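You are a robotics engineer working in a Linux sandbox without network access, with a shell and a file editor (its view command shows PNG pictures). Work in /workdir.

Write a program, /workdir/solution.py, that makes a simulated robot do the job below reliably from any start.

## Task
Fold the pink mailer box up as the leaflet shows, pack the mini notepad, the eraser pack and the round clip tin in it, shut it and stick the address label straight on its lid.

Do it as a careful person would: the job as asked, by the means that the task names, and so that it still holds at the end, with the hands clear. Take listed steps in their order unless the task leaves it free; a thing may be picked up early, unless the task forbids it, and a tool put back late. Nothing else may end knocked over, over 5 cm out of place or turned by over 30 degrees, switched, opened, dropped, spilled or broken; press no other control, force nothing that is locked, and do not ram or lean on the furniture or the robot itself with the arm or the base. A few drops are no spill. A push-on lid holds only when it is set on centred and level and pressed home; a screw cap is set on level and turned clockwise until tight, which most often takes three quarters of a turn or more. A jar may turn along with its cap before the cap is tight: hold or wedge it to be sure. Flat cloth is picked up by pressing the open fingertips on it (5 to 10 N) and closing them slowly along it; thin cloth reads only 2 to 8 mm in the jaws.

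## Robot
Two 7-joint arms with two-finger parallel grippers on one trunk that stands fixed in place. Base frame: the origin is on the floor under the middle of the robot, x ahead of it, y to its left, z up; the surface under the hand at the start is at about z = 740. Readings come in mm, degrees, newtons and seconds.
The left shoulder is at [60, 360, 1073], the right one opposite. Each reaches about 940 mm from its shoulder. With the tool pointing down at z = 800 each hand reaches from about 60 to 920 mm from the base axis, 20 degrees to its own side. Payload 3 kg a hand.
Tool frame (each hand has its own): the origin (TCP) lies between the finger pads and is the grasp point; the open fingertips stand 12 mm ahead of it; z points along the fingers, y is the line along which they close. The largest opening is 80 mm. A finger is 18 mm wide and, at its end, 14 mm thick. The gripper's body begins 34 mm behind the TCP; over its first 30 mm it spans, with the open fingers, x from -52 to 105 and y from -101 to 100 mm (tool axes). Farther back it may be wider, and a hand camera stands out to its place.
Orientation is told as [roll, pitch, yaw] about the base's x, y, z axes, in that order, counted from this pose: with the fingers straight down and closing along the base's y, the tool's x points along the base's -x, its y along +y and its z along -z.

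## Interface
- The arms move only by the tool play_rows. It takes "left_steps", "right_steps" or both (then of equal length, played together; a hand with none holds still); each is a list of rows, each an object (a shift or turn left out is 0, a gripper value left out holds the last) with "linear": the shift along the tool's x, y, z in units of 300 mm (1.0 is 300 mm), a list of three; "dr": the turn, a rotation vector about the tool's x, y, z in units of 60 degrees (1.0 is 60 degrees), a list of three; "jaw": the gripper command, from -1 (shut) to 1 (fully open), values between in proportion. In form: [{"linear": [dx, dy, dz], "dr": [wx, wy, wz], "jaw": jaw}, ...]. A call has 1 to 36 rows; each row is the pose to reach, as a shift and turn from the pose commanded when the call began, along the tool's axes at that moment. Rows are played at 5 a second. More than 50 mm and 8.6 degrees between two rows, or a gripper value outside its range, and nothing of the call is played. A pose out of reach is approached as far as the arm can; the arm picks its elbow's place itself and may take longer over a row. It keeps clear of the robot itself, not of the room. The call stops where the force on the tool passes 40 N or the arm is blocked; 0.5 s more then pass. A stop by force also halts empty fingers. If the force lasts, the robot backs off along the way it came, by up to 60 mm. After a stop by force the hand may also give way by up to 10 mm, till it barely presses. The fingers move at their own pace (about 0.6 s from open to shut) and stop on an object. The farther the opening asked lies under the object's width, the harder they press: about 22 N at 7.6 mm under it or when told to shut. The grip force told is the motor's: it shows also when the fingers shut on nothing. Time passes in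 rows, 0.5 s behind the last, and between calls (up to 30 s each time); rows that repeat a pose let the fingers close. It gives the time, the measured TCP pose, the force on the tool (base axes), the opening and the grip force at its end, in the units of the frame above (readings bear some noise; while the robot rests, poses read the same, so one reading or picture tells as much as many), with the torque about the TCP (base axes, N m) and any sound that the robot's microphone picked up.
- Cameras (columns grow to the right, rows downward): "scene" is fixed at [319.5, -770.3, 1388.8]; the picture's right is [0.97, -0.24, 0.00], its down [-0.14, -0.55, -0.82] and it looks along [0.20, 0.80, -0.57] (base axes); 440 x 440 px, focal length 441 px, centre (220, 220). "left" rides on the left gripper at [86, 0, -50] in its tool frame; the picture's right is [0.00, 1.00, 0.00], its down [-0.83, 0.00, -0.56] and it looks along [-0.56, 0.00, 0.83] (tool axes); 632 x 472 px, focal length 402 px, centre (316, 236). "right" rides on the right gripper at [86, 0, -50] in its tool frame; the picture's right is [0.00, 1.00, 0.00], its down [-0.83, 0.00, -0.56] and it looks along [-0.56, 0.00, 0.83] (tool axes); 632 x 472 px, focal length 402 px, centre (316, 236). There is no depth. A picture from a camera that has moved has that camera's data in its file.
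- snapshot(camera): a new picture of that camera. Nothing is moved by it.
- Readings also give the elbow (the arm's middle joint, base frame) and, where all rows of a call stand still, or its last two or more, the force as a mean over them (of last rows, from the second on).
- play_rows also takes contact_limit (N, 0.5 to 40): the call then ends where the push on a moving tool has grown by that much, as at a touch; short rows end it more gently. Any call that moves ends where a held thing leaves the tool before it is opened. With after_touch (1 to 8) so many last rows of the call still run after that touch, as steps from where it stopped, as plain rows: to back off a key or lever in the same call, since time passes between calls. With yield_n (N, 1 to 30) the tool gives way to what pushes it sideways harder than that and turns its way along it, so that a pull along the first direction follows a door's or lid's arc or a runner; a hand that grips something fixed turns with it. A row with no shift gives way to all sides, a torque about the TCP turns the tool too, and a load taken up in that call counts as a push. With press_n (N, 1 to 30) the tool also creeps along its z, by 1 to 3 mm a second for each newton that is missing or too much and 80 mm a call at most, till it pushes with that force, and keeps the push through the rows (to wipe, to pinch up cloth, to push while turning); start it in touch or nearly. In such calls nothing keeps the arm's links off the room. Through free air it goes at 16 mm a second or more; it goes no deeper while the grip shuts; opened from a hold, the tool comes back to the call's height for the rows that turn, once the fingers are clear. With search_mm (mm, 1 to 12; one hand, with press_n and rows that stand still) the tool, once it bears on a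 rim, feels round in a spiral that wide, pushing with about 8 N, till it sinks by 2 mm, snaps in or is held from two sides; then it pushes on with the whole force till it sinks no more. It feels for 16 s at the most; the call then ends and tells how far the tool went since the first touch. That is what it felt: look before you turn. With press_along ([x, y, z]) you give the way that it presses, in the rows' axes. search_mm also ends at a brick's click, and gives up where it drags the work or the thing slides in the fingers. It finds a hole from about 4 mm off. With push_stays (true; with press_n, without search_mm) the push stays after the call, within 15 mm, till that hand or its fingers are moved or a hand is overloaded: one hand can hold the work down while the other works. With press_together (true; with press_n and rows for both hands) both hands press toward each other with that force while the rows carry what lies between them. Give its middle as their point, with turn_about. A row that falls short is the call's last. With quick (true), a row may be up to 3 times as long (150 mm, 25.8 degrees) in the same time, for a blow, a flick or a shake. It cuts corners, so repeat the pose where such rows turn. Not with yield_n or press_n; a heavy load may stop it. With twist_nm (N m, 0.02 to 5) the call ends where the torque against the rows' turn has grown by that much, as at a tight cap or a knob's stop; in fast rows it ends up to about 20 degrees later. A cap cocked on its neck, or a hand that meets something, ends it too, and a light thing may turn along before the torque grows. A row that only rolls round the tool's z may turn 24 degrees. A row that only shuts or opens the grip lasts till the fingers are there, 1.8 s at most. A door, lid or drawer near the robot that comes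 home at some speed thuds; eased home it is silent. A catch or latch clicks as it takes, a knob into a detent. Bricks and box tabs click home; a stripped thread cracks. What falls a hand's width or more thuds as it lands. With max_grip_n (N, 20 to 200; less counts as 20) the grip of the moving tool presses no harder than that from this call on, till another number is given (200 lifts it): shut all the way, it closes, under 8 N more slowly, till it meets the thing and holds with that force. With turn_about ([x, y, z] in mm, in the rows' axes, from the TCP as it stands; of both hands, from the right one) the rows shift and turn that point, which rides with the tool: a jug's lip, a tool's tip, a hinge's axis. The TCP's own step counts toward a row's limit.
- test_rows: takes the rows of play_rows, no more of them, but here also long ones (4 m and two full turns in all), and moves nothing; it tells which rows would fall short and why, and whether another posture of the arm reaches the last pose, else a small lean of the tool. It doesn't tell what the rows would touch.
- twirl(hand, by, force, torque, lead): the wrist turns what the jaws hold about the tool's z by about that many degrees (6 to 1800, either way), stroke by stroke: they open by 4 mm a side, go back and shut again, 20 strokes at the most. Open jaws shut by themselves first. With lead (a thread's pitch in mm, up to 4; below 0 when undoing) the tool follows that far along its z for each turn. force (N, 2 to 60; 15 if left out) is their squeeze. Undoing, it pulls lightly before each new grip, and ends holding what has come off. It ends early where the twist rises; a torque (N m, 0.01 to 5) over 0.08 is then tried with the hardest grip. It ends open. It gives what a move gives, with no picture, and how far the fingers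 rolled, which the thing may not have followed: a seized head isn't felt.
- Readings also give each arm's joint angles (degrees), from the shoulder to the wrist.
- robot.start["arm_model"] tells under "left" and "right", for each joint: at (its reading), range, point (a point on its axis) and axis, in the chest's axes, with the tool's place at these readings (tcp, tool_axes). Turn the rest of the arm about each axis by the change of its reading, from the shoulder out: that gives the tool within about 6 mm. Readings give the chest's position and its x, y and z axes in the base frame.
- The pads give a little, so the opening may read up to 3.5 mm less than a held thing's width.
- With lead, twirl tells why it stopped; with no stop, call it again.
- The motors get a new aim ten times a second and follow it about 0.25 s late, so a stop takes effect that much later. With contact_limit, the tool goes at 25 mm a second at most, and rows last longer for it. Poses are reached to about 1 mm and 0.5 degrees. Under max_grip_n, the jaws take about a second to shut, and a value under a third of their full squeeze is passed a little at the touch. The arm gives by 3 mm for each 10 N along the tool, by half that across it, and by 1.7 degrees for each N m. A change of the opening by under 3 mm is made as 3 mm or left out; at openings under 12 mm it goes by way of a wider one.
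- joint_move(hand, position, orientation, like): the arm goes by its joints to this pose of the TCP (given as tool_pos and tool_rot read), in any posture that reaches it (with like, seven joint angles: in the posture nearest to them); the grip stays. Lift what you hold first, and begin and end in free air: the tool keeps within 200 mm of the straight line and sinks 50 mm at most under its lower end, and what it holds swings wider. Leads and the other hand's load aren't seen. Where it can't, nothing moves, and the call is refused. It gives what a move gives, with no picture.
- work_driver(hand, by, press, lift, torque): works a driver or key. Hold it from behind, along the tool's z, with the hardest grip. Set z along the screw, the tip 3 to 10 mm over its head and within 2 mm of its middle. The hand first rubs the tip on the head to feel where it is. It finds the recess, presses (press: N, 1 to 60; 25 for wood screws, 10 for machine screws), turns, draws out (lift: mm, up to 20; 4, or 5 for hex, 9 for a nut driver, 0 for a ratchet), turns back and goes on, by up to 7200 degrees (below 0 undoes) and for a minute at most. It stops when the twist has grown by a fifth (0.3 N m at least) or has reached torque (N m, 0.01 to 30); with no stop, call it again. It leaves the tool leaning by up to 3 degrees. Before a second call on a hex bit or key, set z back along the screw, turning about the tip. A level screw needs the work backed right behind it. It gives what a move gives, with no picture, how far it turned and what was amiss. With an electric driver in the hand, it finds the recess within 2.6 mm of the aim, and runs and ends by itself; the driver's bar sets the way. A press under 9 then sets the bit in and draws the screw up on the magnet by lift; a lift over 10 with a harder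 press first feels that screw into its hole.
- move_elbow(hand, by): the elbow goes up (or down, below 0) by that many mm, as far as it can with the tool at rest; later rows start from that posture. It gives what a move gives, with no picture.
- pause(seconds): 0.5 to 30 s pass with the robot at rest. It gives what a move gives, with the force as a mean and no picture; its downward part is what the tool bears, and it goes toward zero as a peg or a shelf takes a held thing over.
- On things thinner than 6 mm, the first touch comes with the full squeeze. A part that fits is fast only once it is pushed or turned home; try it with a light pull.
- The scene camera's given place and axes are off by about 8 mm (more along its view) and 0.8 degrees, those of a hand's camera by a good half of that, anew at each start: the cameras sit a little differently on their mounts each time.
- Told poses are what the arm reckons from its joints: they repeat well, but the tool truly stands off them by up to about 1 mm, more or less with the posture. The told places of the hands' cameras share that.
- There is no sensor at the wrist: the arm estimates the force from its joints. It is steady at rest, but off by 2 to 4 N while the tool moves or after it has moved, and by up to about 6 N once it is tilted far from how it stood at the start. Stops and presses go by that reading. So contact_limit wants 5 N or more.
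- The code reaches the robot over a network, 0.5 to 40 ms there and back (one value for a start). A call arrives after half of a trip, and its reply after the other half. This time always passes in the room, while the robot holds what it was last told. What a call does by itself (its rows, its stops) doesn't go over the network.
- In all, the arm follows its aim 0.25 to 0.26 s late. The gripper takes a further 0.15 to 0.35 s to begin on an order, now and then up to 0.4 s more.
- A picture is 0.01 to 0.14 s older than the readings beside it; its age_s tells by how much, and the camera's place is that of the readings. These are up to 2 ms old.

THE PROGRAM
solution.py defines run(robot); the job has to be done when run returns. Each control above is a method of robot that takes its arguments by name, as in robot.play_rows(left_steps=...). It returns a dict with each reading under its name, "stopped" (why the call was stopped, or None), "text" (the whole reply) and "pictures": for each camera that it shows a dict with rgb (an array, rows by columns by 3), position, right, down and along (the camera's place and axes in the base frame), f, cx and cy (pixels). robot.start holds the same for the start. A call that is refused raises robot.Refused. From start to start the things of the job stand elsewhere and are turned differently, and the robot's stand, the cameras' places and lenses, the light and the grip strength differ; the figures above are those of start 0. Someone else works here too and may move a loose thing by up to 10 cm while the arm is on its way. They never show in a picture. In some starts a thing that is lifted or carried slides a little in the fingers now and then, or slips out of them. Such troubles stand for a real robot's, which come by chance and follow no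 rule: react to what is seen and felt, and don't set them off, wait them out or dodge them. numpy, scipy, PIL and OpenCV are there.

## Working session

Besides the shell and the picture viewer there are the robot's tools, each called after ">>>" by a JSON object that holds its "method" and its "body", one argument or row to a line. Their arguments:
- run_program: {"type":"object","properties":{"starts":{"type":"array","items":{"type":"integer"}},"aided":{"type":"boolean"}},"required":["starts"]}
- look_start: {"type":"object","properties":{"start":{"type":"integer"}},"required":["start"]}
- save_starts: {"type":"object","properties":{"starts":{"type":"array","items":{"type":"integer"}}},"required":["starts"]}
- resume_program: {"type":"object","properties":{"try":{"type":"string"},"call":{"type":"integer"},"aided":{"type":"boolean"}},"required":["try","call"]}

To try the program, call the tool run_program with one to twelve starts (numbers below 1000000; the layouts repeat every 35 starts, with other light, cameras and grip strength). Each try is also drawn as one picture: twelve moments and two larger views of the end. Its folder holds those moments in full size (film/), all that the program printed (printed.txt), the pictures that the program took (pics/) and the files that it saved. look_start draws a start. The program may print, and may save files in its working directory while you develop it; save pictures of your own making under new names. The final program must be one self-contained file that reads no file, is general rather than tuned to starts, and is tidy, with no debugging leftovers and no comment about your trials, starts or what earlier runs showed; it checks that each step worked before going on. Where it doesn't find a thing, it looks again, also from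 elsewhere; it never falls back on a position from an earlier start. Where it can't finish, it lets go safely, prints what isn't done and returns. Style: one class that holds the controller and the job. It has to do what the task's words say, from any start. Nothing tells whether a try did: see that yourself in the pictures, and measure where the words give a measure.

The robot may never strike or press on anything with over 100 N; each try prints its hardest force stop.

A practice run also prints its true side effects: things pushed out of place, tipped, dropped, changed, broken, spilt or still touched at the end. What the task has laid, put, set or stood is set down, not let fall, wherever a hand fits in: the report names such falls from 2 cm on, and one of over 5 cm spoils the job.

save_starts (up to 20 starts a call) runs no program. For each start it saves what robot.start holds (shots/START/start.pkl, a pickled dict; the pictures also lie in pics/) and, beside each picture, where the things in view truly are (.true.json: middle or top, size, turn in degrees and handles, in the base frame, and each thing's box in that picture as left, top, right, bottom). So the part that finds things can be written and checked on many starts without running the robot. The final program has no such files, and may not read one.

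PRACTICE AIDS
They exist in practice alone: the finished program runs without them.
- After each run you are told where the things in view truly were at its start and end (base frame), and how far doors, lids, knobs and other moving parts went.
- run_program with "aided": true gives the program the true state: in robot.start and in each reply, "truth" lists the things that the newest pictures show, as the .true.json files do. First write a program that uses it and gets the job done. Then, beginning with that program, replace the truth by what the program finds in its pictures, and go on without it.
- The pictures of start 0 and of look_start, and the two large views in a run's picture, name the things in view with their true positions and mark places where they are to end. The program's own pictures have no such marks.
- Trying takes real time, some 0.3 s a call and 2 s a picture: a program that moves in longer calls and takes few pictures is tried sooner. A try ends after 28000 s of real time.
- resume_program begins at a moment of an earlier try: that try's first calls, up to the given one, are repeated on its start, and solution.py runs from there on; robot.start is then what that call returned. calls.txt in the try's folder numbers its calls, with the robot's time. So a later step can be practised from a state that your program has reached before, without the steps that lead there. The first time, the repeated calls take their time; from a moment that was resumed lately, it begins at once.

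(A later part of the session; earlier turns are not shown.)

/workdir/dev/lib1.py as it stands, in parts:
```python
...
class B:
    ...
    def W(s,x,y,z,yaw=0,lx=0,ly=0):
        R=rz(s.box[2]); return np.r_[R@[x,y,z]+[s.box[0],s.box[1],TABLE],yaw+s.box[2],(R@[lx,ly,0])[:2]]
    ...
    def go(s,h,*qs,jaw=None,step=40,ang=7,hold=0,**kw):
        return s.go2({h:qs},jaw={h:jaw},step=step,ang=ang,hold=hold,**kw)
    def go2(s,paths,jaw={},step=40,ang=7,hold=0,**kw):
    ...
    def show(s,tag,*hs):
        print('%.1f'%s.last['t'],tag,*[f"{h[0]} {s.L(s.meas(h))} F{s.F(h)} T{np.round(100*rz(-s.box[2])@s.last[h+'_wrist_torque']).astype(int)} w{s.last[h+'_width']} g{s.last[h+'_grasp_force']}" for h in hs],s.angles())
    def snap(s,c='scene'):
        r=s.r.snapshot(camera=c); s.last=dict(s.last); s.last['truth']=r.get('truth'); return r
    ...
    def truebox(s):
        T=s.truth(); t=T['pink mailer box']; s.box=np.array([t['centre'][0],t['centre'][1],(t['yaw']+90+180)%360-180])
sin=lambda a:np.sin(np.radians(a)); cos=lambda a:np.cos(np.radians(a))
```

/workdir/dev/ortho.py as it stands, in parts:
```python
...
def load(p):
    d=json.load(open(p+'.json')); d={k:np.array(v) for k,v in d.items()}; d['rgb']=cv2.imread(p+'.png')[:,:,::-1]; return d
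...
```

View /workdir/start0/pics/000_scene.png

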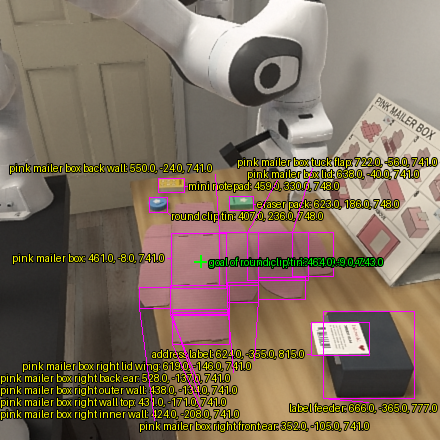

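```bash
cd /workdir; python3 -c "
import pickle,json
s=pickle.load(open('shots/0/start.pkl','rb'))
print([k for k in s.keys()])
t=json.load(open('shots/0/pics/000_scene.true.json'))
T=t if isinstance(t,list) else t.get('things',t)
for x in T:
    if x['name'] in('pink mailer box','pink mailer box lid','pink mailer box front wall','address label','round clip tin','label feeder'): print(x)
"; cat dev/tr.py; python3 dev/tr.py | cut -c1-200; cat dev/arm.py; cat dev/p.sh
```

```text
['stopped', 'text', 't', 'left_tool_pos', 'left_tool_rot', 'left_wrist_force', 'left_wrist_torque', 'left_width', 'left_grasp_force', 'left_joint angles', 'left_elbow', 'right_tool_pos', 'right_tool_rot', 'right_wrist_force', 'right_wrist_torque', 'right_width', 'right_grasp_force', 'right_joint angles', 'right_elbow', 'chest position', 'chest axes', 'pictures', 'arm_model']
{'name': 'pink mailer box', 'centre': [461.0, -8.0, 741.0], 'size': [186.0, 113.0, 3.0], 'yaw': -100.0, 'tilt': 0, 'foot_top_z': [740.0, 743.0], 'box': [171, 233, 226, 288]}
{'name': 'round clip tin', 'centre': [407.0, 236.0, 748.0], 'size': [49.0, 49.0, 16.0], 'yaw': 23.0, 'tilt': 0, 'foot_top_z': [740.0, 756.0], 'box': [149, 197, 167, 212]}
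{'name': 'address label', 'centre': [624.0, -355.0, 815.0], 'size': [64.0, 80.0, 0.0], 'yaw': -104.0, 'tilt': 0, 'foot_top_z': [815.0, 816.0], 'box': [311, 322, 369, 355]}
{'name': 'pink mailer box lid', 'centre': [638.0, -40.0, 741.0], 'moves': 'turns', 'axis': [-0.18, -0.98, 0.0], 'pivot': [584.0, -30.0, 741.0], 'now': -0.0, 'shut_open': [90.0, 0.0], 'box': [247, 232, 308, 280]}
{'name': 'label feeder', 'centre': [666.0, -365.0, 777.0], 'size': [120.0, 118.0, 75.0], 'yaw': -104.0, 'tilt': 0, 'foot_top_z': [740.0, 815.0], 'box': [323, 311, 414, 398]}
import json,pickle
for s in range(35):
    th={}
    for c in ['scene','left','right']:
        for t in json.load(open(f'shots/{s}/pics/000_{c}.true.json'))['things']:
            th[t['name']]=t
    d=pickle.load(open(f'shots/{s}/start.pkl','rb'))
    print(s, 'scene',d['pictures']['scene']['position'], d['left_tool_pos'], d['right_tool_pos'])
    for n,t in th.items():
        if 'moves' not in t:
            print('    ',n,t.get('centre',t.get('top')),t['size'],t['yaw'])
0 scene [ 319.5 -770.3 1388.8] [595.2, 332.6, 1070.3] [584.5, -173.6, 1008.1]
     pink mailer box [461.0, -8.0, 741.0] [186.0, 113.0, 3.0] -100.0
     mini notepad [459.0, 330.0, 748.0] [50.0, 72.0, 16.0] -101.0
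     pink mailer box inside [464.0, -9.0, 743.0] [142.0, 86.0] -100.0
     eraser pack [623.0, 186.0, 748.0] [42.0, 62.0, 16.0] -102.0
     round clip tin [407.0, 236.0, 748.0] [49.0, 49.0, 16.0] 23.0
     address label [624.0, -355.0, 815.0] [64.0, 80.0, 0.0] -104.0
     label feeder [666.0, -365.0, 777.0] [120.0, 118.0, 75.0] -104.0
1 scene [ 425.7 -714.8 1458.1] [578.1, 213.9, 1025.4] [630.3, -257.8, 1075.8]
     pink mailer box [607.0, -60.0, 741.0] [186.0, 113.0, 3.0] -117.0
     mini notepad [726.0, 217.0, 748.0] [50.0, 72.0, 16.0] -160.0
     pink mailer box inside [611.0, -61.0, 743.0] [142.0, 86.0] -117.0
     eraser pack [854.0, 203.0, 748.0] [42.0, 62.0, 16.0] -130.0
     round clip tin [612.0, 246.0, 748.0] [49.0, 49.0, 16.0] 17.0
     address label [666.0, -373.0, 815.0] [64.0, 80.0, 0.0] -113.0
     label feeder [706.0, -389.0, 777.0] [120.0, 118.0, 75.0] -113.0
2 scene [  -3.6  978.8 2208.7] [453.2, 336.2, 1083.7] [547.5, -92.2, 979.0]
     pink mailer box [468.0, 29.0, 741.0] [186.0, 113.0, 3.0] -83.0
     mini notepad [643.0, 296.0, 748.0] [50.0, 72.0, 16.0] -14.0
     pink mailer box inside [472.0, 29.0, 743.0] [142.0, 86.0] -83.0
     eraser pack [541.0, 234.0, 748.0] [42.0, 62.0, 16.0] -27.0
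     round clip tin [554.0, 346.0, 748.0] [49.0, 49.0, 16.0] -68.0
     address label [381.0, -371.0, 815.0] [64.0, 80.0, 0.0] -106.0
3 scene [ 337.3 -770.4 1583.2] [513.1, 151.2, 1028.8] [540.0, -243.1, 999.5]
     pink mailer box [527.0, -134.0, 741.0] [186.0, 113.0, 3.0] -106.0
     mini notepad [455.0, 222.0, 748.0] [50.0, 72.0, 16.0] -132.0
     pink mailer box inside [530.0, -135.0, 743.0] [142.0, 86.0] -106.0
     eraser pack [646.0, 189.0, 748.0] [42.0, 62.0, 16.0] -21.0
     round clip tin [415.0, 117.0, 748.0] [49.0, 49.0, 16.0] 98.0
     address label [465.0, -511.0, 815.0] [64.0, 80.0, 0.0] -55.0
4 scene [  109.6 -1178.7  1555.8] [608.2, 221.1, 1059.3] [604.5, -284.3, 1078.0]
     pink mailer box [485.0, -124.0, 741.0] [186.0, 113.0, 3.0] -83.0
     mini notepad [496.0, 203.0, 748.0] [50.0, 72.0, 16.0] -99.0
     pink mailer box inside [489.0, -123.0, 743.0] [142.0, 86.0] -83.0
     eraser pack [607.0, 85.0, 748.0] [42.0, 62.0, 16.0] 178.0
     round clip tin [615.0, 170.0, 748.0] [49.0, 49.0, 16.0] 17.0
     address label [404.0, -464.0, 815.0] [64.0, 80.0, 0.0] -64.0
     label feeder [443.0, -445.0, 777.0] [120.0, 118.0, 75.0] -64.0
5 scene [ -32.1 -996.5 1525.6] [589.7, 206.1, 994.0] [479.7, -239.3, 1024.6]
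     pink mailer box [676.0, -78.0, 741.0] [186.0, 113.0, 3.0] 67.0
     mini notepad [508.0, 203.0, 748.0] [50.0, 72.0, 16.0] -170.0
     pink mailer box inside [672.0, -76.0, 743.0] [142.0, 86.0] 67.0
     eraser pack [639.0, 189.0, 748.0] [42.0, 62.0, 16.0] -141.0
     round clip tin [583.0, 298.0, 748.0] [49.0, 49.0, 16.0] 24.0
     address label [580.0, -450.0, 815.0] [64.0, 80.0, 0.0] -72.0
6 scene [ 358.1 -806.8 1542. ] [561.5, 216.7, 1056.8] [575.5, -258.8, 1022.3]
     pink mailer box [519.0, -132.0, 741.0] [186.0, 113.0, 3.0] -103.0
     mini notepad [472.0, 183.0, 748.0] [50.0, 72.0, 16.0] 111.0
     pink mailer box inside [523.0, -133.0, 743.0] [142.0, 86.0] -103.0
     eraser pack [689.0, 28.0, 748.0] [42.0, 62.0, 16.0] 160.0
     round clip tin [655.0, 176.0, 748.0] [49.0, 49.0, 16.0] -87.0
     address label [595.0, -470.0, 815.0] [64.0, 80.0, 0.0] -111.0
     label feeder [635.0, -486.0, 777.0] [120.0, 118.0, 75.0] -111.0
7 scene [ 537.7 -644.7 1363.9] [483.8, 318.1, 1033.5] [501.5, -117.1, 1065.6]
     pink mailer box [524.0, -4.0, 741.0] [186.0, 113.0, 3.0] -93.0
     mini notepad [581.0, 305.0, 748.0] [50.0, 72.0, 16.0] 60.0
     pink mailer box inside [528.0, -4.0, 743.0] [142.0, 86.0] -93.0
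     eraser pack [679.0, 272.0, 748.0] [42.0, 62.0, 16.0] 94.0
     round clip tin [833.0, 225.0, 748.0] [49.0, 49.0, 16.0] 26.0
     address label [669.0, -231.0, 815.0] [64.0, 80.0, 0.0] -119.0
8 scene [ 216.4  715.3 1381.9] [452.3, 260.8, 1066.4] [587.3, -109.3, 994.8]
     pink mailer box [549.0, 32.0, 741.0] [186.0, 113.0, 3.0] -95.0
     mini notepad [450.0, 258.0, 748.0] [50.0, 72.0, 16.0] 84.0
     pink mailer box inside [552.0, 32.0, 743.0] [142.0, 86.0] -95.0
     eraser pack [564.0, 338.0, 748.0] [42.0, 62.0, 16.0] 161.0
     round clip tin [657.0, 287.0, 748.0] [49.0, 49.0, 16.0] -43.0
     address label [492.0, -337.0, 815.0] [64.0, 80.0, 0.0] -88.0
     label feeder [535.0, -335.0, 777.0] [120.0, 118.0, 75.0] -88.0
9 scene [ 104.5 -958.9 1679.8] [488.3, 231.2, 1083.7] [497.0, -131.9, 1076.0]
     pink mailer box [622.0, -51.0, 741.0] [186.0, 113.0, 3.0] -27.0
     mini notepad [458.0, 173.0, 748.0] [50.0, 72.0, 16.0] 57.0
     pink mailer box inside [623.0, -47.0, 743.0] [142.0, 86.0] -27.0
     eraser pack [820.0, 278.0, 748.0] [42.0, 62.0, 16.0] 12.0
     round clip tin [523.0, 284.0, 748.0] [49.0, 49.0, 16.0] 108.0
     address label [662.0, -371.0, 815.0] [64.0, 80.0, 0.0] -127.0
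10 scene [   5.7 -908.5 1535.8] [516.0, 303.0, 1065.7] [517.7, -206.2, 981.9]
     pink mailer box [529.0, -13.0, 741.0] [186.0, 113.0, 3.0] -56.0
     mini notepad [557.0, 238.0, 748.0] [50.0, 72.0, 16.0] 174.0
     pink mailer box inside [532.0, -10.0, 743.0] [142.0, 86.0] -56.0
     eraser pack [742.0, 262.0, 748.0] [42.0, 62.0, 16.0] 109.0
     round clip tin [639.0, 258.0, 748.0] [49.0, 49.0, 16.0] -6.0
     address label [621.0, -371.0, 815.0] [64.0, 80.0, 0.0] -71.0
     label feeder [662.0, -357.0, 777.0] [120.0, 118.0, 75.0] -71.0
11 scene [ 345.2 -663.4 1573. ] [557.0, 188.2, 1025.9] [570.3, -203.9, 990.4]
     pink mailer box [472.0, -76.0, 741.0] [186.0, 113.0, 3.0] -113.0
     mini notepad [436.0, 157.0, 748.0] [50.0, 72.0, 16.0] 2.0
     pink mailer box inside [476.0, -77.0, 743.0] [142.0, 86.0] -113.0
     eraser pack [727.0, 188.0, 748.0] [42.0, 62.0, 16.0] -33.0
     round clip tin [527.0, 208.0, 748.0] [49.0, 49.0, 16.0] 122.0
     address label [592.0, -417.0, 815.0] [64.0, 80.0, 0.0] -71.0
     label feeder [632.0, -403.0, 777.0] [120.0, 118.0, 75.0] -71.0
12 scene [ 175.6  -69.1 1774.4] [522.3, 274.6, 983.2] [655.8, -230.3, 1082.9]
     pink mailer box [517.0, -5.0, 741.0] [186.0, 113.0, 3.0] -96.0
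     mini notepad [710.0, 215.0, 748.0] [50.0, 72.0, 16.0] 125.0
     pink mailer box inside [521.0, -5.0, 743.0] [142.0, 86.0] -96.0
     eraser pack [719.0, 319.0, 748.0] [42.0, 62.0, 16.0] 36.0
     round clip tin [494.0, 319.0, 748.0] [49.0, 49.0, 16.0] 13.0
     address label [450.0, -398.0, 815.0] [64.0, 80.0, 0.0] -74.0
     label feeder [491.0, -386.0, 777.0] [120.0, 118.0, 75.0] -74.0
13 scene [  53.9 -786.6 1388.7] [518.6, 202.5, 1045.9] [504.5, -294.1, 1057.1]
     pink mailer box [487.0, -73.0, 741.0] [186.0, 113.0, 3.0] -109.0
     mini notepad [689.0, 95.0, 748.0] [50.0, 72.0, 16.0] -141.0
     pink mailer box inside [491.0, -74.0, 743.0] [142.0, 86.0] -109.0
     eraser pack [711.0, 227.0, 748.0] [42.0, 62.0, 16.0] 167.0
     round clip tin [424.0, 213.0, 748.0] [49.0, 49.0, 16.0] -21.0
     address label [444.0, -475.0, 815.0] [64.0, 80.0, 0.0] -110.0
     label feeder [485.0, -490.0, 777.0] [120.0, 118.0, 75.0] -110.0
14 scene [-225.4 1125.1 1915.2] [466.4, 322.9, 1015.3] [628.4, -161.5, 1065.1]
     pink mailer box [633.0, -19.0, 741.0] [186.0, 113.0, 3.0] 40.0
     mini notepad [596.0, 362.0, 748.0] [50.0, 72.0, 16.0] 118.0
     pink mailer box inside [631.0, -16.0, 743.0] [142.0, 86.0] 40.0
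     eraser pack [772.0, 322.0, 748.0] [42.0, 62.0, 16.0] 80.0
     round clip tin [719.0, 391.0, 748.0] [49.0, 49.0, 16.0] 179.0
     address label [505.0, -291.0, 815.0] [64.0, 80.0, 0.0] -93.0
     label feeder [548.0, -293.0, 777.0] [120.0, 118.0, 75.0] -93.0
15 scene [ 331.8   92.7 1789.3] [535.5, 275.3, 1007.7] [639.8, -183.3, 1000.7]
     pink mailer box [444.0, -76.0, 741.0] [186.0, 113.0, 3.0] -79.0
     mini notepad [409.0, 284.0, 748.0] [50.0, 72.0, 16.0] -18.0
     pink mailer box inside [448.0, -75.0, 743.0] [142.0, 86.0] -79.0
     eraser pack [524.0, 238.0, 748.0] [42.0, 62.0, 16.0] 10.0
     round clip tin [600.0, 214.0, 748.0] [49.0, 49.0, 16.0] -18.0
     address label [593.0, -345.0, 815.0] [64.0, 80.0, 0.0] -61.0
     label feeder [630.0, -324.0, 777.0] [120.0, 118.0, 75.0] -61.0
     leaflet [881.0, -78.0, 873.0] [420.0, 193.0, 265.0] -90.0
16 scene [ 219.6 -826.9 1427.5] [544.7, 220.3, 1019.4] [547.5, -185.0, 1068.2]
     pink mailer box [574.0, -11.0, 741.0] [186.0, 113.0, 3.0] -97.0
     mini notepad [478.0, 208.0, 748.0] [50.0, 72.0, 16.0] -14.0
     pink mailer box inside [578.0, -12.0, 743.0] [142.0, 86.0] -97.0
     eraser pack [725.0, 197.0, 748.0] [42.0, 62.0, 16.0] 153.0
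     round clip tin [582.0, 271.0, 748.0] [49.0, 49.0, 16.0] 87.0
     address label [490.0, -463.0, 815.0] [64.0, 80.0, 0.0] -122.0
17 scene [  39.9 -697.4 1448.5] [629.6, 164.7, 995.0] [538.7, -343.4, 1075.4]
     pink mailer box [435.0, -124.0, 741.0] [186.0, 113.0, 3.0] -78.0
     mini notepad [356.0, 172.0, 748.0] [50.0, 72.0, 16.0] -175.0
     pink mailer box inside [439.0, -123.0, 743.0] [142.0, 86.0] -78.0
     eraser pack [742.0, 104.0, 748.0] [42.0, 62.0, 16.0] -81.0
     round clip tin [556.0, 148.0, 748.0] [49.0, 49.0, 16.0] 129.0
     address label [571.0, -378.0, 815.0] [64.0, 80.0, 0.0] -113.0
     label feeder [611.0, -395.0, 777.0] [120.0, 118.0, 75.0] -113.0
18 scene [ 405.  -670.2 1444.2] [509.9, 321.1, 1035.0] [571.5, -145.8, 1058.3]
     pink mailer box [592.0, 18.0, 741.0] [186.0, 113.0, 3.0] 0.0
     mini notepad [450.0, 308.0, 748.0] [50.0, 72.0, 16.0] -63.0
     pink mailer box inside [592.0, 22.0, 743.0] [142.0, 86.0] 0.0
     eraser pack [682.0, 326.0, 748.0] [42.0, 62.0, 16.0] -141.0
     round clip tin [384.0, 214.0, 748.0] [49.0, 49.0, 16.0] 74.0
     address label [567.0, -299.0, 815.0] [64.0, 80.0, 0.0] -128.0
     label feeder [600.0, -326.0, 777.0] [120.0, 118.0, 75.0] -128.0
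19 scene [ 288.4 -805.3 1369.5] [507.5, 150.9, 996.2] [597.4, -298.4, 1047.2]
     pink mailer box [578.0, -87.0, 741.0] [186.0, 113.0, 3.0] -104.0
     mini notepad [594.0, 217.0, 748.0] [50.0, 72.0, 16.0] -71.0
     pink mailer box inside [582.0, -88.0, 743.0] [142.0, 86.0] -104.0
     eraser pack [778.0, 231.0, 748.0] [42.0, 62.0, 16.0] -25.0
     round clip tin [753.0, 97.0, 748.0] [49.0, 49.0, 16.0] -21.0
     address label [723.0, -440.0, 815.0] [64.0, 80.0, 0.0] -65.0
20 scene [ 353.3 -818.8 1379.2] [644.5, 239.4, 1044.5] [571.8, -277.0, 1012.7]
     pink mailer box [506.0, -133.0, 741.0] [186.0, 113.0, 3.0] -66.0
     mini notepad [390.0, 201.0, 748.0] [50.0, 72.0, 16.0] 73.0
     pink mailer box inside [509.0, -132.0, 743.0] [142.0, 86.0] -66.0
     eraser pack [645.0, 253.0, 748.0] [42.0, 62.0, 16.0] 128.0
     round clip tin [572.0, 141.0, 748.0] [49.0, 49.0, 16.0] -8.0
     address label [424.0, -368.0, 815.0] [64.0, 80.0, 0.0] -117.0
     label feeder [463.0, -388.0, 777.0] [120.0, 118.0, 75.0] -117.0
21 scene [ 390.   211.3 1776.9] [514.6, 315.4, 1074.4] [647.1, -162.0, 1020.8]
     pink mailer box [501.0, -19.0, 741.0] [186.0, 113.0, 3.0] -100.0
     mini notepad [522.0, 286.0, 748.0] [50.0, 72.0, 16.0] -48.0
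     pink mailer box inside [505.0, -19.0, 743.0] [142.0, 86.0] -100.0
     eraser pack [691.0, 195.0, 748.0] [42.0, 62.0, 16.0] 33.0
     round clip tin [640.0, 283.0, 748.0] [49.0, 49.0, 16.0] 158.0
     address label [487.0, -366.0, 815.0] [64.0, 80.0, 0.0] -103.0
     label feeder [528.0, -376.0, 777.0] [120.0, 118.0, 75.0] -103.0
22 scene [1.0000e-01 6.7370e+02 1.3715e+03] [569.6, 352.6, 1070.1] [519.6, -125.4, 1022.8]
     pink mailer box [576.0, 83.0, 741.0] [186.0, 113.0, 3.0] -90.0
     mini notepad [476.0, 384.0, 748.0] [50.0, 72.0, 16.0] 124.0
     pink mailer box inside [580.0, 83.0, 743.0] [142.0, 86.0] -90.0
     eraser pack [598.0, 383.0, 748.0] [42.0, 62.0, 16.0] 130.0
     round clip tin [684.0, 275.0, 748.0] [49.0, 49.0, 16.0] -15.0
     address label [457.0, -329.0, 815.0] [64.0, 80.0, 0.0] -93.0
     label feeder [500.0, -331.0, 777.0] [120.0, 118.0, 75.0] -93.0
23 scene [ 366.4  995.7 1671.2] [531.8, 271.1, 1046.7] [666.3, -149.8, 1060.5]
     pink mailer box [529.0, 17.0, 741.0] [186.0, 113.0, 3.0] -96.0
     mini notepad [818.0, 337.0, 748.0] [50.0, 72.0, 16.0] 138.0
     pink mailer box inside [533.0, 17.0, 743.0] [142.0, 86.0] -96.0
     eraser pack [674.0, 204.0, 748.0] [42.0, 62.0, 16.0] -122.0
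     round clip tin [522.0, 308.0, 748.0] [49.0, 49.0, 16.0] -121.0
     label feeder [533.0, -311.0, 777.0] [120.0, 118.0, 75.0] -59.0
24 scene [   96.9 -1077.3  1630.7] [481.1, 310.0, 1005.0] [498.8, -159.3, 984.5]
     pink mailer box [543.0, -48.0, 741.0] [186.0, 113.0, 3.0] 40.0
     mini notepad [353.0, 287.0, 748.0] [50.0, 72.0, 16.0] -81.0
     pink mailer box inside [540.0, -45.0, 743.0] [142.0, 86.0] 40.0
     eraser pack [637.0, 267.0, 748.0] [42.0, 62.0, 16.0] -80.0
     round clip tin [475.0, 289.0, 748.0] [49.0, 49.0, 16.0] -154.0
     address label [389.0, -393.0, 815.0] [64.0, 80.0, 0.0] -50.0
     label feeder [422.0, -365.0, 777.0] [120.0, 118.0, 75.0] -50.0
25 scene [ 915.5 -809.5 1345.6] [533.9, 266.1, 978.4] [475.1, -222.6, 1028.3]
     pink mailer box [585.0, -23.0, 741.0] [186.0, 113.0, 3.0] -62.0
     mini notepad [358.0, 103.0, 748.0] [50.0, 72.0, 16.0] -159.0
     pink mailer box inside [588.0, -21.0, 743.0] [142.0, 86.0] -62.0
     eraser pack [609.0, 233.0, 748.0] [42.0, 62.0, 16.0] -92.0
     round clip tin [496.0, 294.0, 748.0] [49.0, 49.0, 16.0] 164.0
     address label [868.0, -317.0, 815.0] [64.0, 80.0, 0.0] -74.0
26 scene [ 404.5 -785.6 1386. ] [532.4, 268.0, 976.9] [642.9, -162.2, 1071.4]
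     pink mailer box [542.0, -19.0, 741.0] [186.0, 113.0, 3.0] -93.0
     mini notepad [457.0, 250.0, 748.0] [50.0, 72.0, 16.0] -68.0
     pink mailer box inside [546.0, -19.0, 743.0] [142.0, 86.0] -93.0
     eraser pack [552.0, 320.0, 748.0] [42.0, 62.0, 16.0] 55.0
     round clip tin [728.0, 329.0, 748.0] [49.0, 49.0, 16.0] 83.0
     address label [541.0, -384.0, 815.0] [64.0, 80.0, 0.0] -104.0
27 scene [-124.7 1251.4 1733. ] [526.8, 229.1, 1048.4] [497.0, -224.1, 1052.7]
     pink mailer box [551.0, -53.0, 741.0] [186.0, 113.0, 3.0] -91.0
     mini notepad [511.0, 276.0, 748.0] [50.0, 72.0, 16.0] -166.0
     pink mailer box inside [555.0, -53.0, 743.0] [142.0, 86.0] -91.0
     eraser pack [652.0, 264.0, 748.0] [42.0, 62.0, 16.0] -6.0
     round clip tin [430.0, 264.0, 748.0] [49.0, 49.0, 16.0] 22.0
     address label [471.0, -381.0, 815.0] [64.0, 80.0, 0.0] -109.0
     label feeder [511.0, -395.0, 777.0] [120.0, 118.0, 75.0] -109.0
28 scene [ 384.2 -237.9 1788. ] [545.1, 432.4, 976.7] [653.0, -183.9, 1044.8]
     pink mailer box [523.0, 52.0, 741.0] [186.0, 113.0, 3.0] -78.0
     mini notepad [476.0, 354.0, 748.0] [50.0, 72.0, 16.0] 33.0
     pink mailer box inside [527.0, 53.0, 743.0] [142.0, 86.0] -78.0
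     eraser pack [672.0, 349.0, 748.0] [42.0, 62.0, 16.0] -129.0
     round clip tin [798.0, 330.0, 748.0] [49.0, 49.0, 16.0] 28.0
     address label [506.0, -353.0, 815.0] [64.0, 80.0, 0.0] -69.0
     label feeder [546.0, -338.0, 777.0] [120.0, 118.0, 75.0] -69.0
29 scene [ -231.  -1239.   1829.4] [620.3, 178.4, 1030.8] [420.6, -312.9, 1062.4]
     pink mailer box [553.0, -179.0, 741.0] [186.0, 113.0, 3.0] -35.0
     mini notepad [498.0, 231.0, 748.0] [50.0, 72.0, 16.0] -156.0
     pink mailer box inside [556.0, -175.0, 743.0] [142.0, 86.0] -35.0
     eraser pack [556.0, 132.0, 748.0] [42.0, 62.0, 16.0] 164.0
     round clip tin [425.0, 36.0, 748.0] [49.0, 49.0, 16.0] 16.0
     address label [486.0, -442.0, 815.0] [64.0, 80.0, 0.0] -87.0
     label feeder [529.0, -440.0, 777.0] [120.0, 118.0, 75.0] -87.0
30 scene [ 426.6 -620.2 1366.6] [555.3, 379.1, 1033.3] [657.1, -144.0, 1043.5]
     pink mailer box [548.0, -22.0, 741.0] [186.0, 113.0, 3.0] -83.0
     mini notepad [552.0, 288.0, 748.0] [50.0, 72.0, 16.0] -109.0
     pink mailer box inside [552.0, -21.0, 743.0] [142.0, 86.0] -83.0
     eraser pack [716.0, 242.0, 748.0] [42.0, 62.0, 16.0] -175.0
     round clip tin [653.0, 349.0, 748.0] [49.0, 49.0, 16.0] 105.0
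     address label [665.0, -225.0, 815.0] [64.0, 80.0, 0.0] -99.0
     label feeder [708.0, -232.0, 777.0] [120.0, 118.0, 75.0] -99.0
31 scene [ 346.3 -833.9 1436. ] [626.0, 212.1, 1004.8] [489.1, -236.3, 1042.6]
     pink mailer box [558.0, -160.0, 741.0] [186.0, 113.0, 3.0] -98.0
     mini notepad [495.0, 79.0, 748.0] [50.0, 72.0, 16.0] -114.0
     pink mailer box inside [562.0, -161.0, 743.0] [142.0, 86.0] -98.0
     eraser pack [585.0, 172.0, 748.0] [42.0, 62.0, 16.0] 176.0
     round clip tin [714.0, 140.0, 748.0] [49.0, 49.0, 16.0] 112.0
     address label [557.0, -497.0, 815.0] [64.0, 80.0, 0.0] -76.0
32 scene [ 265.3 -687.9 1488.9] [473.0, 265.1, 1020.3] [646.8, -151.2, 1056.5]
     pink mailer box [571.0, -13.0, 741.0] [186.0, 113.0, 3.0] -105.0
     mini notepad [865.0, 240.0, 748.0] [50.0, 72.0, 16.0] 6.0
     pink mailer box inside [574.0, -14.0, 743.0] [142.0, 86.0] -105.0
     eraser pack [724.0, 326.0, 748.0] [42.0, 62.0, 16.0] 47.0
     round clip tin [551.0, 314.0, 748.0] [49.0, 49.0, 16.0] -68.0
     address label [534.0, -371.0, 815.0] [64.0, 80.0, 0.0] -57.0
33 scene [-141.9 1229.4 1725.1] [457.2, 316.9, 1057.5] [616.8, -175.5, 983.5]
     pink mailer box [563.0, 59.0, 741.0] [186.0, 113.0, 3.0] -108.0
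     mini notepad [533.0, 319.0, 748.0] [50.0, 72.0, 16.0] 60.0
     pink mailer box inside [567.0, 58.0, 743.0] [142.0, 86.0] -108.0
     eraser pack [797.0, 307.0, 748.0] [42.0, 62.0, 16.0] 86.0
     round clip tin [761.0, 204.0, 748.0] [49.0, 49.0, 16.0] -128.0
     address label [587.0, -400.0, 815.0] [64.0, 80.0, 0.0] -64.0
     label feeder [626.0, -381.0, 777.0] [120.0, 118.0, 75.0] -64.0
34 scene [ 196.7 -694.1 1497.4] [556.3, 258.7, 1015.4] [496.9, -174.2, 991.5]
     pink mailer box [492.0, -92.0, 741.0] [186.0, 113.0, 3.0] -99.0
     mini notepad [414.0, 180.0, 748.0] [50.0, 72.0, 16.0] 5.0
     pink mailer box inside [496.0, -93.0, 743.0] [142.0, 86.0] -99.0
     eraser pack [631.0, 190.0, 748.0] [42.0, 62.0, 16.0] 38.0
     round clip tin [460.0, 284.0, 748.0] [49.0, 49.0, 16.0] -24.0
     address label [546.0, -434.0, 815.0] [64.0, 80.0, 0.0] -86.0
import numpy as np, pickle
from scipy.spatial.transform import Rotation as Rot
AM=pickle.load(open('/workdir/shots/0/start.pkl','rb'))['arm_model']
CH=np.array([0,0,1073.])
def rodr(a,t):
    K=np.array([[0,-a[2],a[1]],[a[2],0,-a[0]],[-a[1],a[0],0]]); return np.eye(3)+np.sin(t)*K+(1-np.cos(t))*K@K
def fk(h,q):
    m=AM[h]; R=np.eye(3); t=np.zeros(3); P=[];A=[]
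    for i in range(7):
        p=np.array(m['point'][i]); a=np.array(m['axis'][i]); a/=np.linalg.norm(a)
        P.append(R@p+t+CH); A.append(R@a)
        Q=rodr(a,np.radians(q[i]-m['at'][i])); t=t+R@(p-Q@p); R=R@Q
    return R@m['tcp']+t+CH, R@np.array(m['tool_axes']).T, np.array(P), np.array(A)
def jac(p,P,A): return np.vstack([np.cross(A,p-P).T/300,A.T])
def ik(h,p,R,q,rest=None,it=30,gain=.0):
    q=np.array(q,float); lo,hi=np.array(AM[h]['range']).T
    for k in range(it):
        p0,Ra,P,A=fk(h,q); e=np.r_[(p-p0)/300,Rot.from_matrix(R@Ra.T).as_rotvec()]
        J=jac(p0,P,A); Ji=J.T@np.linalg.inv(J@J.T+1e-4*np.eye(6)); d=Ji@e
        if rest is not None: d+=gain*(np.eye(7)-Ji@J)@np.radians(rest-q)
        d*=min(1,.3/max(abs(d).max(),1e-9)); q=np.clip(q+np.degrees(d),lo,hi)
        if abs(d).max()<1e-4: break
    return q,np.linalg.norm(e[:3])*300,np.degrees(np.linalg.norm(e[3:]))
#!/bin/bash
# print log of newest run
d=$(ls -d /workdir/runs/*/ | sort | tail -1); echo $d; cut -c1-${2:-230} $d/printed.txt | head -${1:-200}
```

```bash
cd /workdir; sed -n '/^def run/,$p' solution.py; cat runs/010_start0/printed.txt | cut -c1-220 | head -40
```

```text
def run(robot):
    b=B(robot); b.truebox(); W=b.W; h='right'
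    b.go2({'left':[W(0,40,120,-90,0,15),W(0,40,15,-90,0,15)],'right':[W(0,-255,150,90),W(0,-255,15,90)]},jaw={'right':0,'left':80})
    b.go2({'left':[W(0,40,-1,-90,0,15)],'right':[W(0,-250,1.0,90)]},step=6,hold=1)
    b.go(h,W(0,-242.5,1.0,90),hold=1); b.show('in',h,'left')
    def C(y,z,l): # leading corner at y,z, leaning right by l
        return W(0,y-9*cos(l),z-9*sin(l)+1,90,0,-l)
    b.go(h,C(-232.5,10,0),C(-230.5,20,5),C(-228,30,12),C(-223,42,19),C(-216,55,26),step=15,hold=0); b.snap(); b.show('up',h,'left')
    b.go(h,C(-205,68,40),step=8,hold=1); b.show('up',h,'left')
    b.go(h,C(-195,62,50),step=8,hold=1); b.show('up',h,'left')
    b.go(h,C(-180,62,50),step=8,hold=1); b.show('up',h,'left');  b.snap()
    b.go(h,C(-160,55,50),step=8,hold=1); b.show('up',h,'left')
    b.go(h,C(-140,50,50),step=8,hold=1); b.show('up',h,'left'); b.snap()
    for y in (-120,-95,-75,-60):
        b.go(h,C(y,50,50),step=10,hold=2); b.show('push',h)
        b.go(h,C(y-65,50,50),step=20,hold=2); b.show('back',h)
    b.snap()
    b.last=robot.pause(seconds=5); b.show('wait',h)
    print(time.time()-b.t0)
6.3 a l [  0.3  -0.2   5.9 -89.9  -0.   19.7] F[-7.3  2.5 19.8] T[ 3 -4 12] w80.1 g0.1 r [  -0.8 -250.     1.4   89.9    0.     0. ] F[-2.   1.7  0.8] T[-11 -19  17] w0.0 g17.3 box[461.0, -8.0, 741.0],-100.0,0
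7.2 in r [  -0.3 -244.9    1.4   89.9    0.     0. ] F[-1.4 -0.3 -0.2] T[ -3 -26   7] w0.0 g17.5 box[461.0, -8.0, 741.0],-100.0,0
8.2 in r [  -0.5 -244.8    1.5   89.8    0.     0.1] F[-1.  -2.1 -0.4] T[ -5 -25   7] w0.0 g18.0 box[461.0, -8.0, 741.0],-100.0,0
9.1 in r [  -0.5 -244.7    1.5   89.8    0.     0.2] F[-0.9 -5.  -0.3] T[ -7 -26   6] w0.0 g17.7 box[461.0, -8.0, 741.0],-100.0,0
10.0 in r [  -0.5 -244.6    1.3   89.7    0.1    0.2] F[-1.  -7.7  0. ] T[ -9 -27   6] w0.0 g17.2 box[461.0, -8.0, 741.0],-100.0,0
11.3 up r [  -0.3 -237.3   30.5   89.7    0.1    0.3] F[-0.2 -7.7  2. ] T[ -4 -22   5] w0.0 g17.2 riw=13 box[461.0, -7.0, 741.0],-100.0,0
   | stopped in row 2 (left hand): the force on the tool passed its limit at 40 N (the readings are from after the stop); the commanded pose is now the measured one
12.3 up r [  -0.5 -235.7   31.8   89.8    0.     0.2] F[-1.   1.5  0.2] T[-13  -2  15] w0.0 g17.4 riw=-1 box[463.0, 0.0, 742.0],-101.0,0
13.8 up r [   0.4 -212.2   40.    89.8    0.     0.2] F[-1.4  0.5 -1.8] T[-11 -15  20] w0.0 g17.3 riw=-1 box[463.0, 0.0, 741.0],-101.0,0
15.0 up r [   0.8 -196.7   45.2   89.8    0.     0.2] F[-1.5  2.   1.3] T[-35  -8   1] w0.0 g17.1 riw=-1 box[463.0, 0.0, 741.0],-101.0,0
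16.1 up r [   0.4 -182.2   45.2   89.8    0.     0.2] F[-1.1  0.8 -1.4] T[-31  -9  11] w0.0 g17.4 riw=-1 box[463.0, 0.0, 741.0],-101.0,0
17.7 back r [   0.5 -232.1   45.5   89.8    0.     0.2] F[-1.9  1.5  0.2] T[-9  0 12] w0.0 g17.3 row=1 rwt=-1 box[463.0, 0.0, 741.0],-101.0,0
25.2 a l [ 11.4   0.6  11.7 -29.8 -10.7  16. ] F[-5.3 -0.6 12.6] T[ 57 -34   9] w79.1 g0.1 r [312.9  -0.9   0.4   0.   -0.    0.1] F[-1.1  1.   1.2] T[-5  9 18] w0.0 g17.6 row=1 rwt=-1 box[464.0, 0.0, 741.0],-101.0,0
26.2 in r [308.4  -1.1   0.7   0.   -0.    0.1] F[-1.3  0.6  0.6] T[-1  8 16] w0.0 g17.1 row=1 box[464.0, 0.0, 741.0],-101.0,0
27.1 in r [308.5  -1.2   0.5   0.   -0.    0.1] F[-1.3  0.5  0.7] T[ 0  8 16] w0.0 g17.5 row=1 box[464.0, 0.0, 741.0],-101.0,0
28.0 in r [308.1  -1.5   0.9  -0.   -0.2   0.1] F[2.5 1.7 0.8] T[-8  3 13] w0.0 g18.4 row=1 box[464.0, 0.0, 741.0],-101.0,0
28.9 in r [308.2  -1.8   1.   -0.   -0.3   0.1] F[3.7 1.4 0.9] T[-8 -3 10] w0.0 g16.8 row=1 box[464.0, 0.0, 741.0],-101.0,0
29.9 in r [308.1  -2.    1.2  -0.1  -0.4   0.1] F[5.9 0.1 1.1] T[-4 -4 12] w0.0 g17.0 row=1 box[464.0, 0.0, 741.0],-101.0,0
30.8 in r [307.5  -2.6   1.8  -0.2  -0.4   0. ] F[7.5 0.1 1.4] T[-6 -6 14] w0.0 g17.5 row=1 box[463.0, 0.0, 741.0],-101.0,0
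32.1 up r [302.4  -4.3  32.5  -0.3  -0.6   0. ] F[12.3 -0.8  2.9] T[ -5 -22   9] w0.0 g16.8 bw=2 ld=6 tf=3 box[461.0, 1.0, 741.0],-101.0,0
33.3 up r [295.9  -4.6  38.5  -0.4  -0.8   0. ] F[15.2 -1.7  2.2] T[-7 -7  6] w0.0 g17.2 ld=8 row=1 tf=11 box[457.0, 3.0, 741.0],-102.0,0
   | stopped in row 2 (left hand): the force on the tool passed its limit at 40 N (the readings are from after the stop); the commanded pose is now the measured one
34.1 up r [295.   -4.7  37.9  -0.4  -0.7   0. ] F[-2.4  1.6  1.2] T[ -8 -18   7] w0.0 g17.1 tf=1 box[453.0, 5.0, 741.0],-102.0,0
54.436134815216064
```

```bash
cd /workdir; cat dev/lib1.py > solution.py; cat >> solution.py <<'E'
def run(robot):
    b=B(robot); b.truebox(); W=b.W; h='right'
    b.go2({'left':[W(170,20,120,-90,0,15),W(170,20,15,-90,0,15)],'right':[W(-145,-25,150,0),W(-145,-25,15,0)]},jaw={'right':0,'left':80})
    b.go2({'left':[W(170,20,-3,-90,0,15)],'right':[W(-142,-25,-4,0)]},step=6,hold=1); b.show('down',h,'left')
    def C(t,hh,pre):
        x=-56.5-68.8*cos(t)-1.5*sin(t); z=1.5+68.8*sin(t)-1.5*cos(t)
        return W(x-9+pre,-25,z-hh+1,0)
    def D(t,r):
        return W(-56.5-r*cos(t)-1.5*sin(t)-9+.5,-25,1.5+r*sin(t)-1.5*cos(t)+1,0)
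    b.go(h,C(0,4,3),hold=1); b.show('in',h,'left')
    b.go(h,*[C(t,4,3) for t in (5,10,15,20)],hold=1); b.snap(); b.show('20',h,'left')
    b.go(h,*[C(t,4,2.5) for t in (30,40)],hold=1); b.snap(); b.show('40',h,'left')
    b.go(h,C(50,4,2),C(60,7,2),hold=1); b.snap(); b.show('60',h,'left')
    b.go(h,C(70,11,1.5),C(80,15,1),C(90,18,1),hold=1); b.snap(); b.show('90',h,'left')
    for t in (90,105,120,135):
        b.go(h,D(t-15,50),D(t,49),step=12,hold=1); b.snap(); b.show(str(t),h)
        b.go(h,D(t-20,50),D(t-45,50)+np.r_[W(-20,0,0)[:3]-W(0,0,0)[:3],0,0,0],step=15,hold=1); b.snap(); b.show('back',h)
    b.last=robot.pause(seconds=5); b.snap(); b.show('wait',h)
    print(time.time()-b.t0)
E
```

```text
(no output)
```

>>> {"method": "run_program", "body": {
  "starts": [0],
  "aided": true
}}

```text
start 0: the program ran to its end; ended at 33 s after 29 calls; force stops 1, the hardest at 40 N; side effects: order box back is still touched; order box lid is still touched; picture: runs/012_start0/film.png
truly, at the start (base frame, mm): pink mailer box middle [461.0, -8.0, 741.0], turned -100.0 degrees; mini notepad middle [459.0, 330.0, 748.0], turned -101.0 degrees; pink mailer box inside top [464.0, -9.0, 743.0], turned -100.0 degrees; eraser pack middle [623.0, 186.0, 748.0], turned -102.0 degrees; round clip tin middle [407.0, 236.0, 748.0], turned 23.0 degrees; address label middle [624.0, -355.0, 815.0], turned -104.0 degrees; pink mailer box right lid wing middle [619.0, -146.0, 741.0], turned to 0.0 degrees (shut 90.0, open 0.0); pink mailer box right back ear middle [528.0, -137.0, 741.0], turned to 0.0 degrees (shut 90.0, open 0.0); pink mailer box lid middle [638.0, -40.0, 741.0], turned to -0.0 degrees (shut 90.0, open 0.0); pink mailer box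 right outer wall middle [438.0, -134.0, 741.0], turned to -0.0 degrees (shut 90.0, open 0.0); pink mailer box back wall middle [550.0, -24.0, 741.0], turned to -0.0 degrees (shut 90.0, open 0.0); pink mailer box right wall top middle [431.0, -171.0, 741.0], turned to 0.0 degrees (shut 90.0, open 0.0); label feeder middle [666.0, -365.0, 777.0], turned -104.0 degrees; pink mailer box right inner wall middle [424.0, -208.0, 741.0], turned to 0.0 degrees (shut 90.0, open 0.0); pink mailer box tuck flap middle [722.0, -56.0, 741.0], turned to -0.0 degrees (shut 90.0, open 0.0); pink mailer box right front ear middle [352.0, -105.0, 741.0], turned to -0.0 degrees (shut 90.0, open 0.0)
truly, at the end (base frame, mm): pink mailer box middle [490.0, -12.0, 742.0], turned -99.0 degrees; mini notepad middle [459.0, 330.0, 748.0], turned -101.0 degrees; pink mailer box inside top [494.0, -13.0, 743.0], turned -99.0 degrees; eraser pack middle [623.0, 186.0, 748.0], turned -102.0 degrees; address label middle [624.0, -355.0, 815.0], turned -104.0 degrees; pink mailer box lid middle [668.0, -40.0, 741.0], turned to 0.0 degrees (shut 90.0, open 0.0); pink mailer box back wall middle [580.0, -26.0, 741.0], turned to 0.0 degrees (shut 90.0, open 0.0); pink mailer box front wall middle [400.0, 1.0, 742.0], turned to -0.1 degrees (shut 90.0, open 0.0); pink mailer box left lid wing middle [684.0, 67.0, 742.0], turned to 0.8 degrees (shut 90.0, open 0.0); pink mailer box left back ear middle [596.0, 88.0, 742.0], turned to 1.0 degrees (shut 90.0, open 0.0); pink mailer box right front ear middle [384.0, -113.0, 742.0], turned to -0.0 degrees (shut 90.0, open 0.0); pink mailer box tuck flap middle [753.0, -52.0, 742.0], turned to 0.2 degrees (shut 90.0, open 0.0); pink mailer box right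 lid wing middle [652.0, -146.0, 742.0], turned to 0.6 degrees (shut 90.0, open 0.0); pink mailer box right back ear middle [561.0, -140.0, 742.0], turned to 0.8 degrees (shut 90.0, open 0.0); pink mailer box left front ear middle [418.0, 115.0, 742.0], turned to 0.0 degrees (shut 90.0, open 0.0); pink mailer box right outer wall middle [470.0, -139.0, 742.0], turned to 0.1 degrees (shut 90.0, open 0.0)
truly, parts that move: pink mailer box right lid wing turns from 90 (shut) to 0 (open) degrees: 0 at the start, 0 to 0.6 on the way, 0.6 at the end; pink mailer box right back ear turns from 90 (shut) to 0 (open) degrees: 0 at the start, 0 to 0.8 on the way, 0.8 at the end; pink mailer box lid turns from 90 (shut) to 0 (open) degrees: -0 at the start, -0 to 1.6 on the way, 0 at the end; pink mailer box right outer wall turns from 90 (shut) to 0 (open) degrees: -0 at the start, -0 to 0.2 on the way, 0.1 at the end; pink mailer box back wall turns from 90 (shut) to 0 (open) degrees: -0 at the start, -0 to 12.6 on the way, 0 at the end; pink mailer box right wall top turns from 90 (shut) to 0 (open) degrees: 0 at the start, -0.2 to 0 on the way, -0.2 at the end; pink mailer box right inner wall turns from 90 (shut) to 0 (open) degrees: 0 at the start, 0 to 0 on the way, 0 at the end; pink mailer box tuck flap turns from 90 (shut) to 0 (open) degrees: -0 at the start, -0 to 0.2 on the way, 0.2 at the end
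,-100.0,0
8.7 20 r [-130.1  -25.1   20.1    0.     0.1    0.1] F[-9.2  1.7 -0.2] T[-48 -10   3] w0.0 g17.6 l [172.7  19.9   5.3 -89.8  -0.2  15.1] F[-0.6  0.6 14.3] T[ 1 11  9] w79.8 g0.1 bw=4 fw=1 ld=2 box[464.0, -9.0, 749.0],-100.0,6
9.9 40 r [-121.5  -26.    41.4    0.2    0.2    0.2] F[-14.9  -1.3   1.9] T[-13   7   9] w0.0 g17.3 l [174.8  20.9   5.3 -89.7  -0.3  15.1] F[ 4.9  1.9 12. ] T[ 0 27 -5] w78.8 g0.0 bw=10 fw=7 ld=1 box[469.0, -10.0, 754.0],-100.0,11
11.0 60 r [-105.3  -25.5   54.1    0.3    0.2    0.3] F[-17.   -2.8   3.6] T[-7  7 21] w0.0 g17.8 l [175.7  21.3   5.2 -90.   -0.2  15. ] F[ 8.2  2.8 10.3] T[-17  37 -17] w78.0 g0.1 bw=13 fw=14 lbe=1 llw=1 rbe=1 rlw=1 box[480.0, -11.0, 754.0],-99.0,13
   | stopped in row 2 (left hand): the force on the tool passed its limit at 40 N (the readings are from after the stop); the commanded pose is now the measured one
11.9 90 r [-104.3  -25.9   53.7    0.3    0.3    0.3] F[-2.4  0.8 -0.4] T[ -9 -18  14] w0.0 g17.9 l [176.7  21.7   5.5 -89.9  -0.1  15. ] F[-0.2  1.2 -0.7] T[-22  -9  -3] w79.8 g0.0 lbe=1 llw=1 rbe=1 rlw=1 box[490.0, -12.0, 742.0],-99.0,0
13.7 90 r [-66.7 -24.9  51.6   0.    0.    0. ] F[-0.8  1.6 -0.4] T[-25  -3  25] w0.0 g17.4 lbe=1 llw=1 rbe=1 rlw=1 box[490.0, -12.0, 742.0],-99.0,0
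15.4 back r [-121.6  -24.5   36.9    0.     0.     0. ] F[-1.8  1.9  1.1] T[-23  -4  16] w0.0 g17.2 lbe=1 llw=1 rbe=1 rlw=1 box[490.0, -12.0, 742.0],-99.0,0
17.6 105 r [-54.1 -25.   50.5   0.    0.    0. ] F[-2.   1.   0.7] T[-10 -10  13] w0.0 g17.5 lbe=1 llw=1 rbe=1 rlw=1 box[490.0, -12.0, 742.0],-99.0,0
19.3 back r [-111.3  -25.    45.4    0.     0.     0. ] F[-1.9  0.6  0. ] T[ 12 -13  28] w0.0 g16.9 lbe=1 llw=1 rbe=1 rlw=1 box[490.0, -12.0, 742.0],-99.0,0
21.5 120 r [-42. -25.  46.   0.   0.   0.] F[-1.4  0.9 -0.8] T[-26  19  27] w0.0 g16.9 lbe=1 llw=1 rbe=1 rlw=1 box[490.0, -12.0, 742.0],-99.0,0
23.3 back r [-99.9 -24.3  50.8   0.    0.    0. ] F[-0.8  1.6 -0.1] T[ 4 -4  8] w0.0 g17.1 lbe=1 llw=1 rbe=1 rlw=1 box[490.0, -12.0, 742.0],-99.0,0
25.4 135 r [-31.4 -24.6  38.    0.    0.    0. ] F[-1.1  0.7 -0.1] T[-13   0  17] w0.0 g17.0 lbe=1 llw=1 rbe=1 rlw=1 box[490.0, -12.0, 742.0],-99.0,0
27.2 back r [-86.8 -24.7  52.7   0.    0.    0. ] F[-0.6  2.1 -0.2] T[-17  17  16] w0.0 g16.9 lbe=1 llw=1 rbe=1 rlw=1 box[490.0, -12.0, 742.0],-99.0,0
32.8 wait r [-86.7 -24.6  52.6   0.    0.    0. ] F[-0.6  2.1  0. ] T[-16  16  15] w0.0 g17.1 lbe=1 llw=1 rbe=1 rlw=1 box[490.0, -12.0, 742.0],-99.0,0
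47.138975620269775
```

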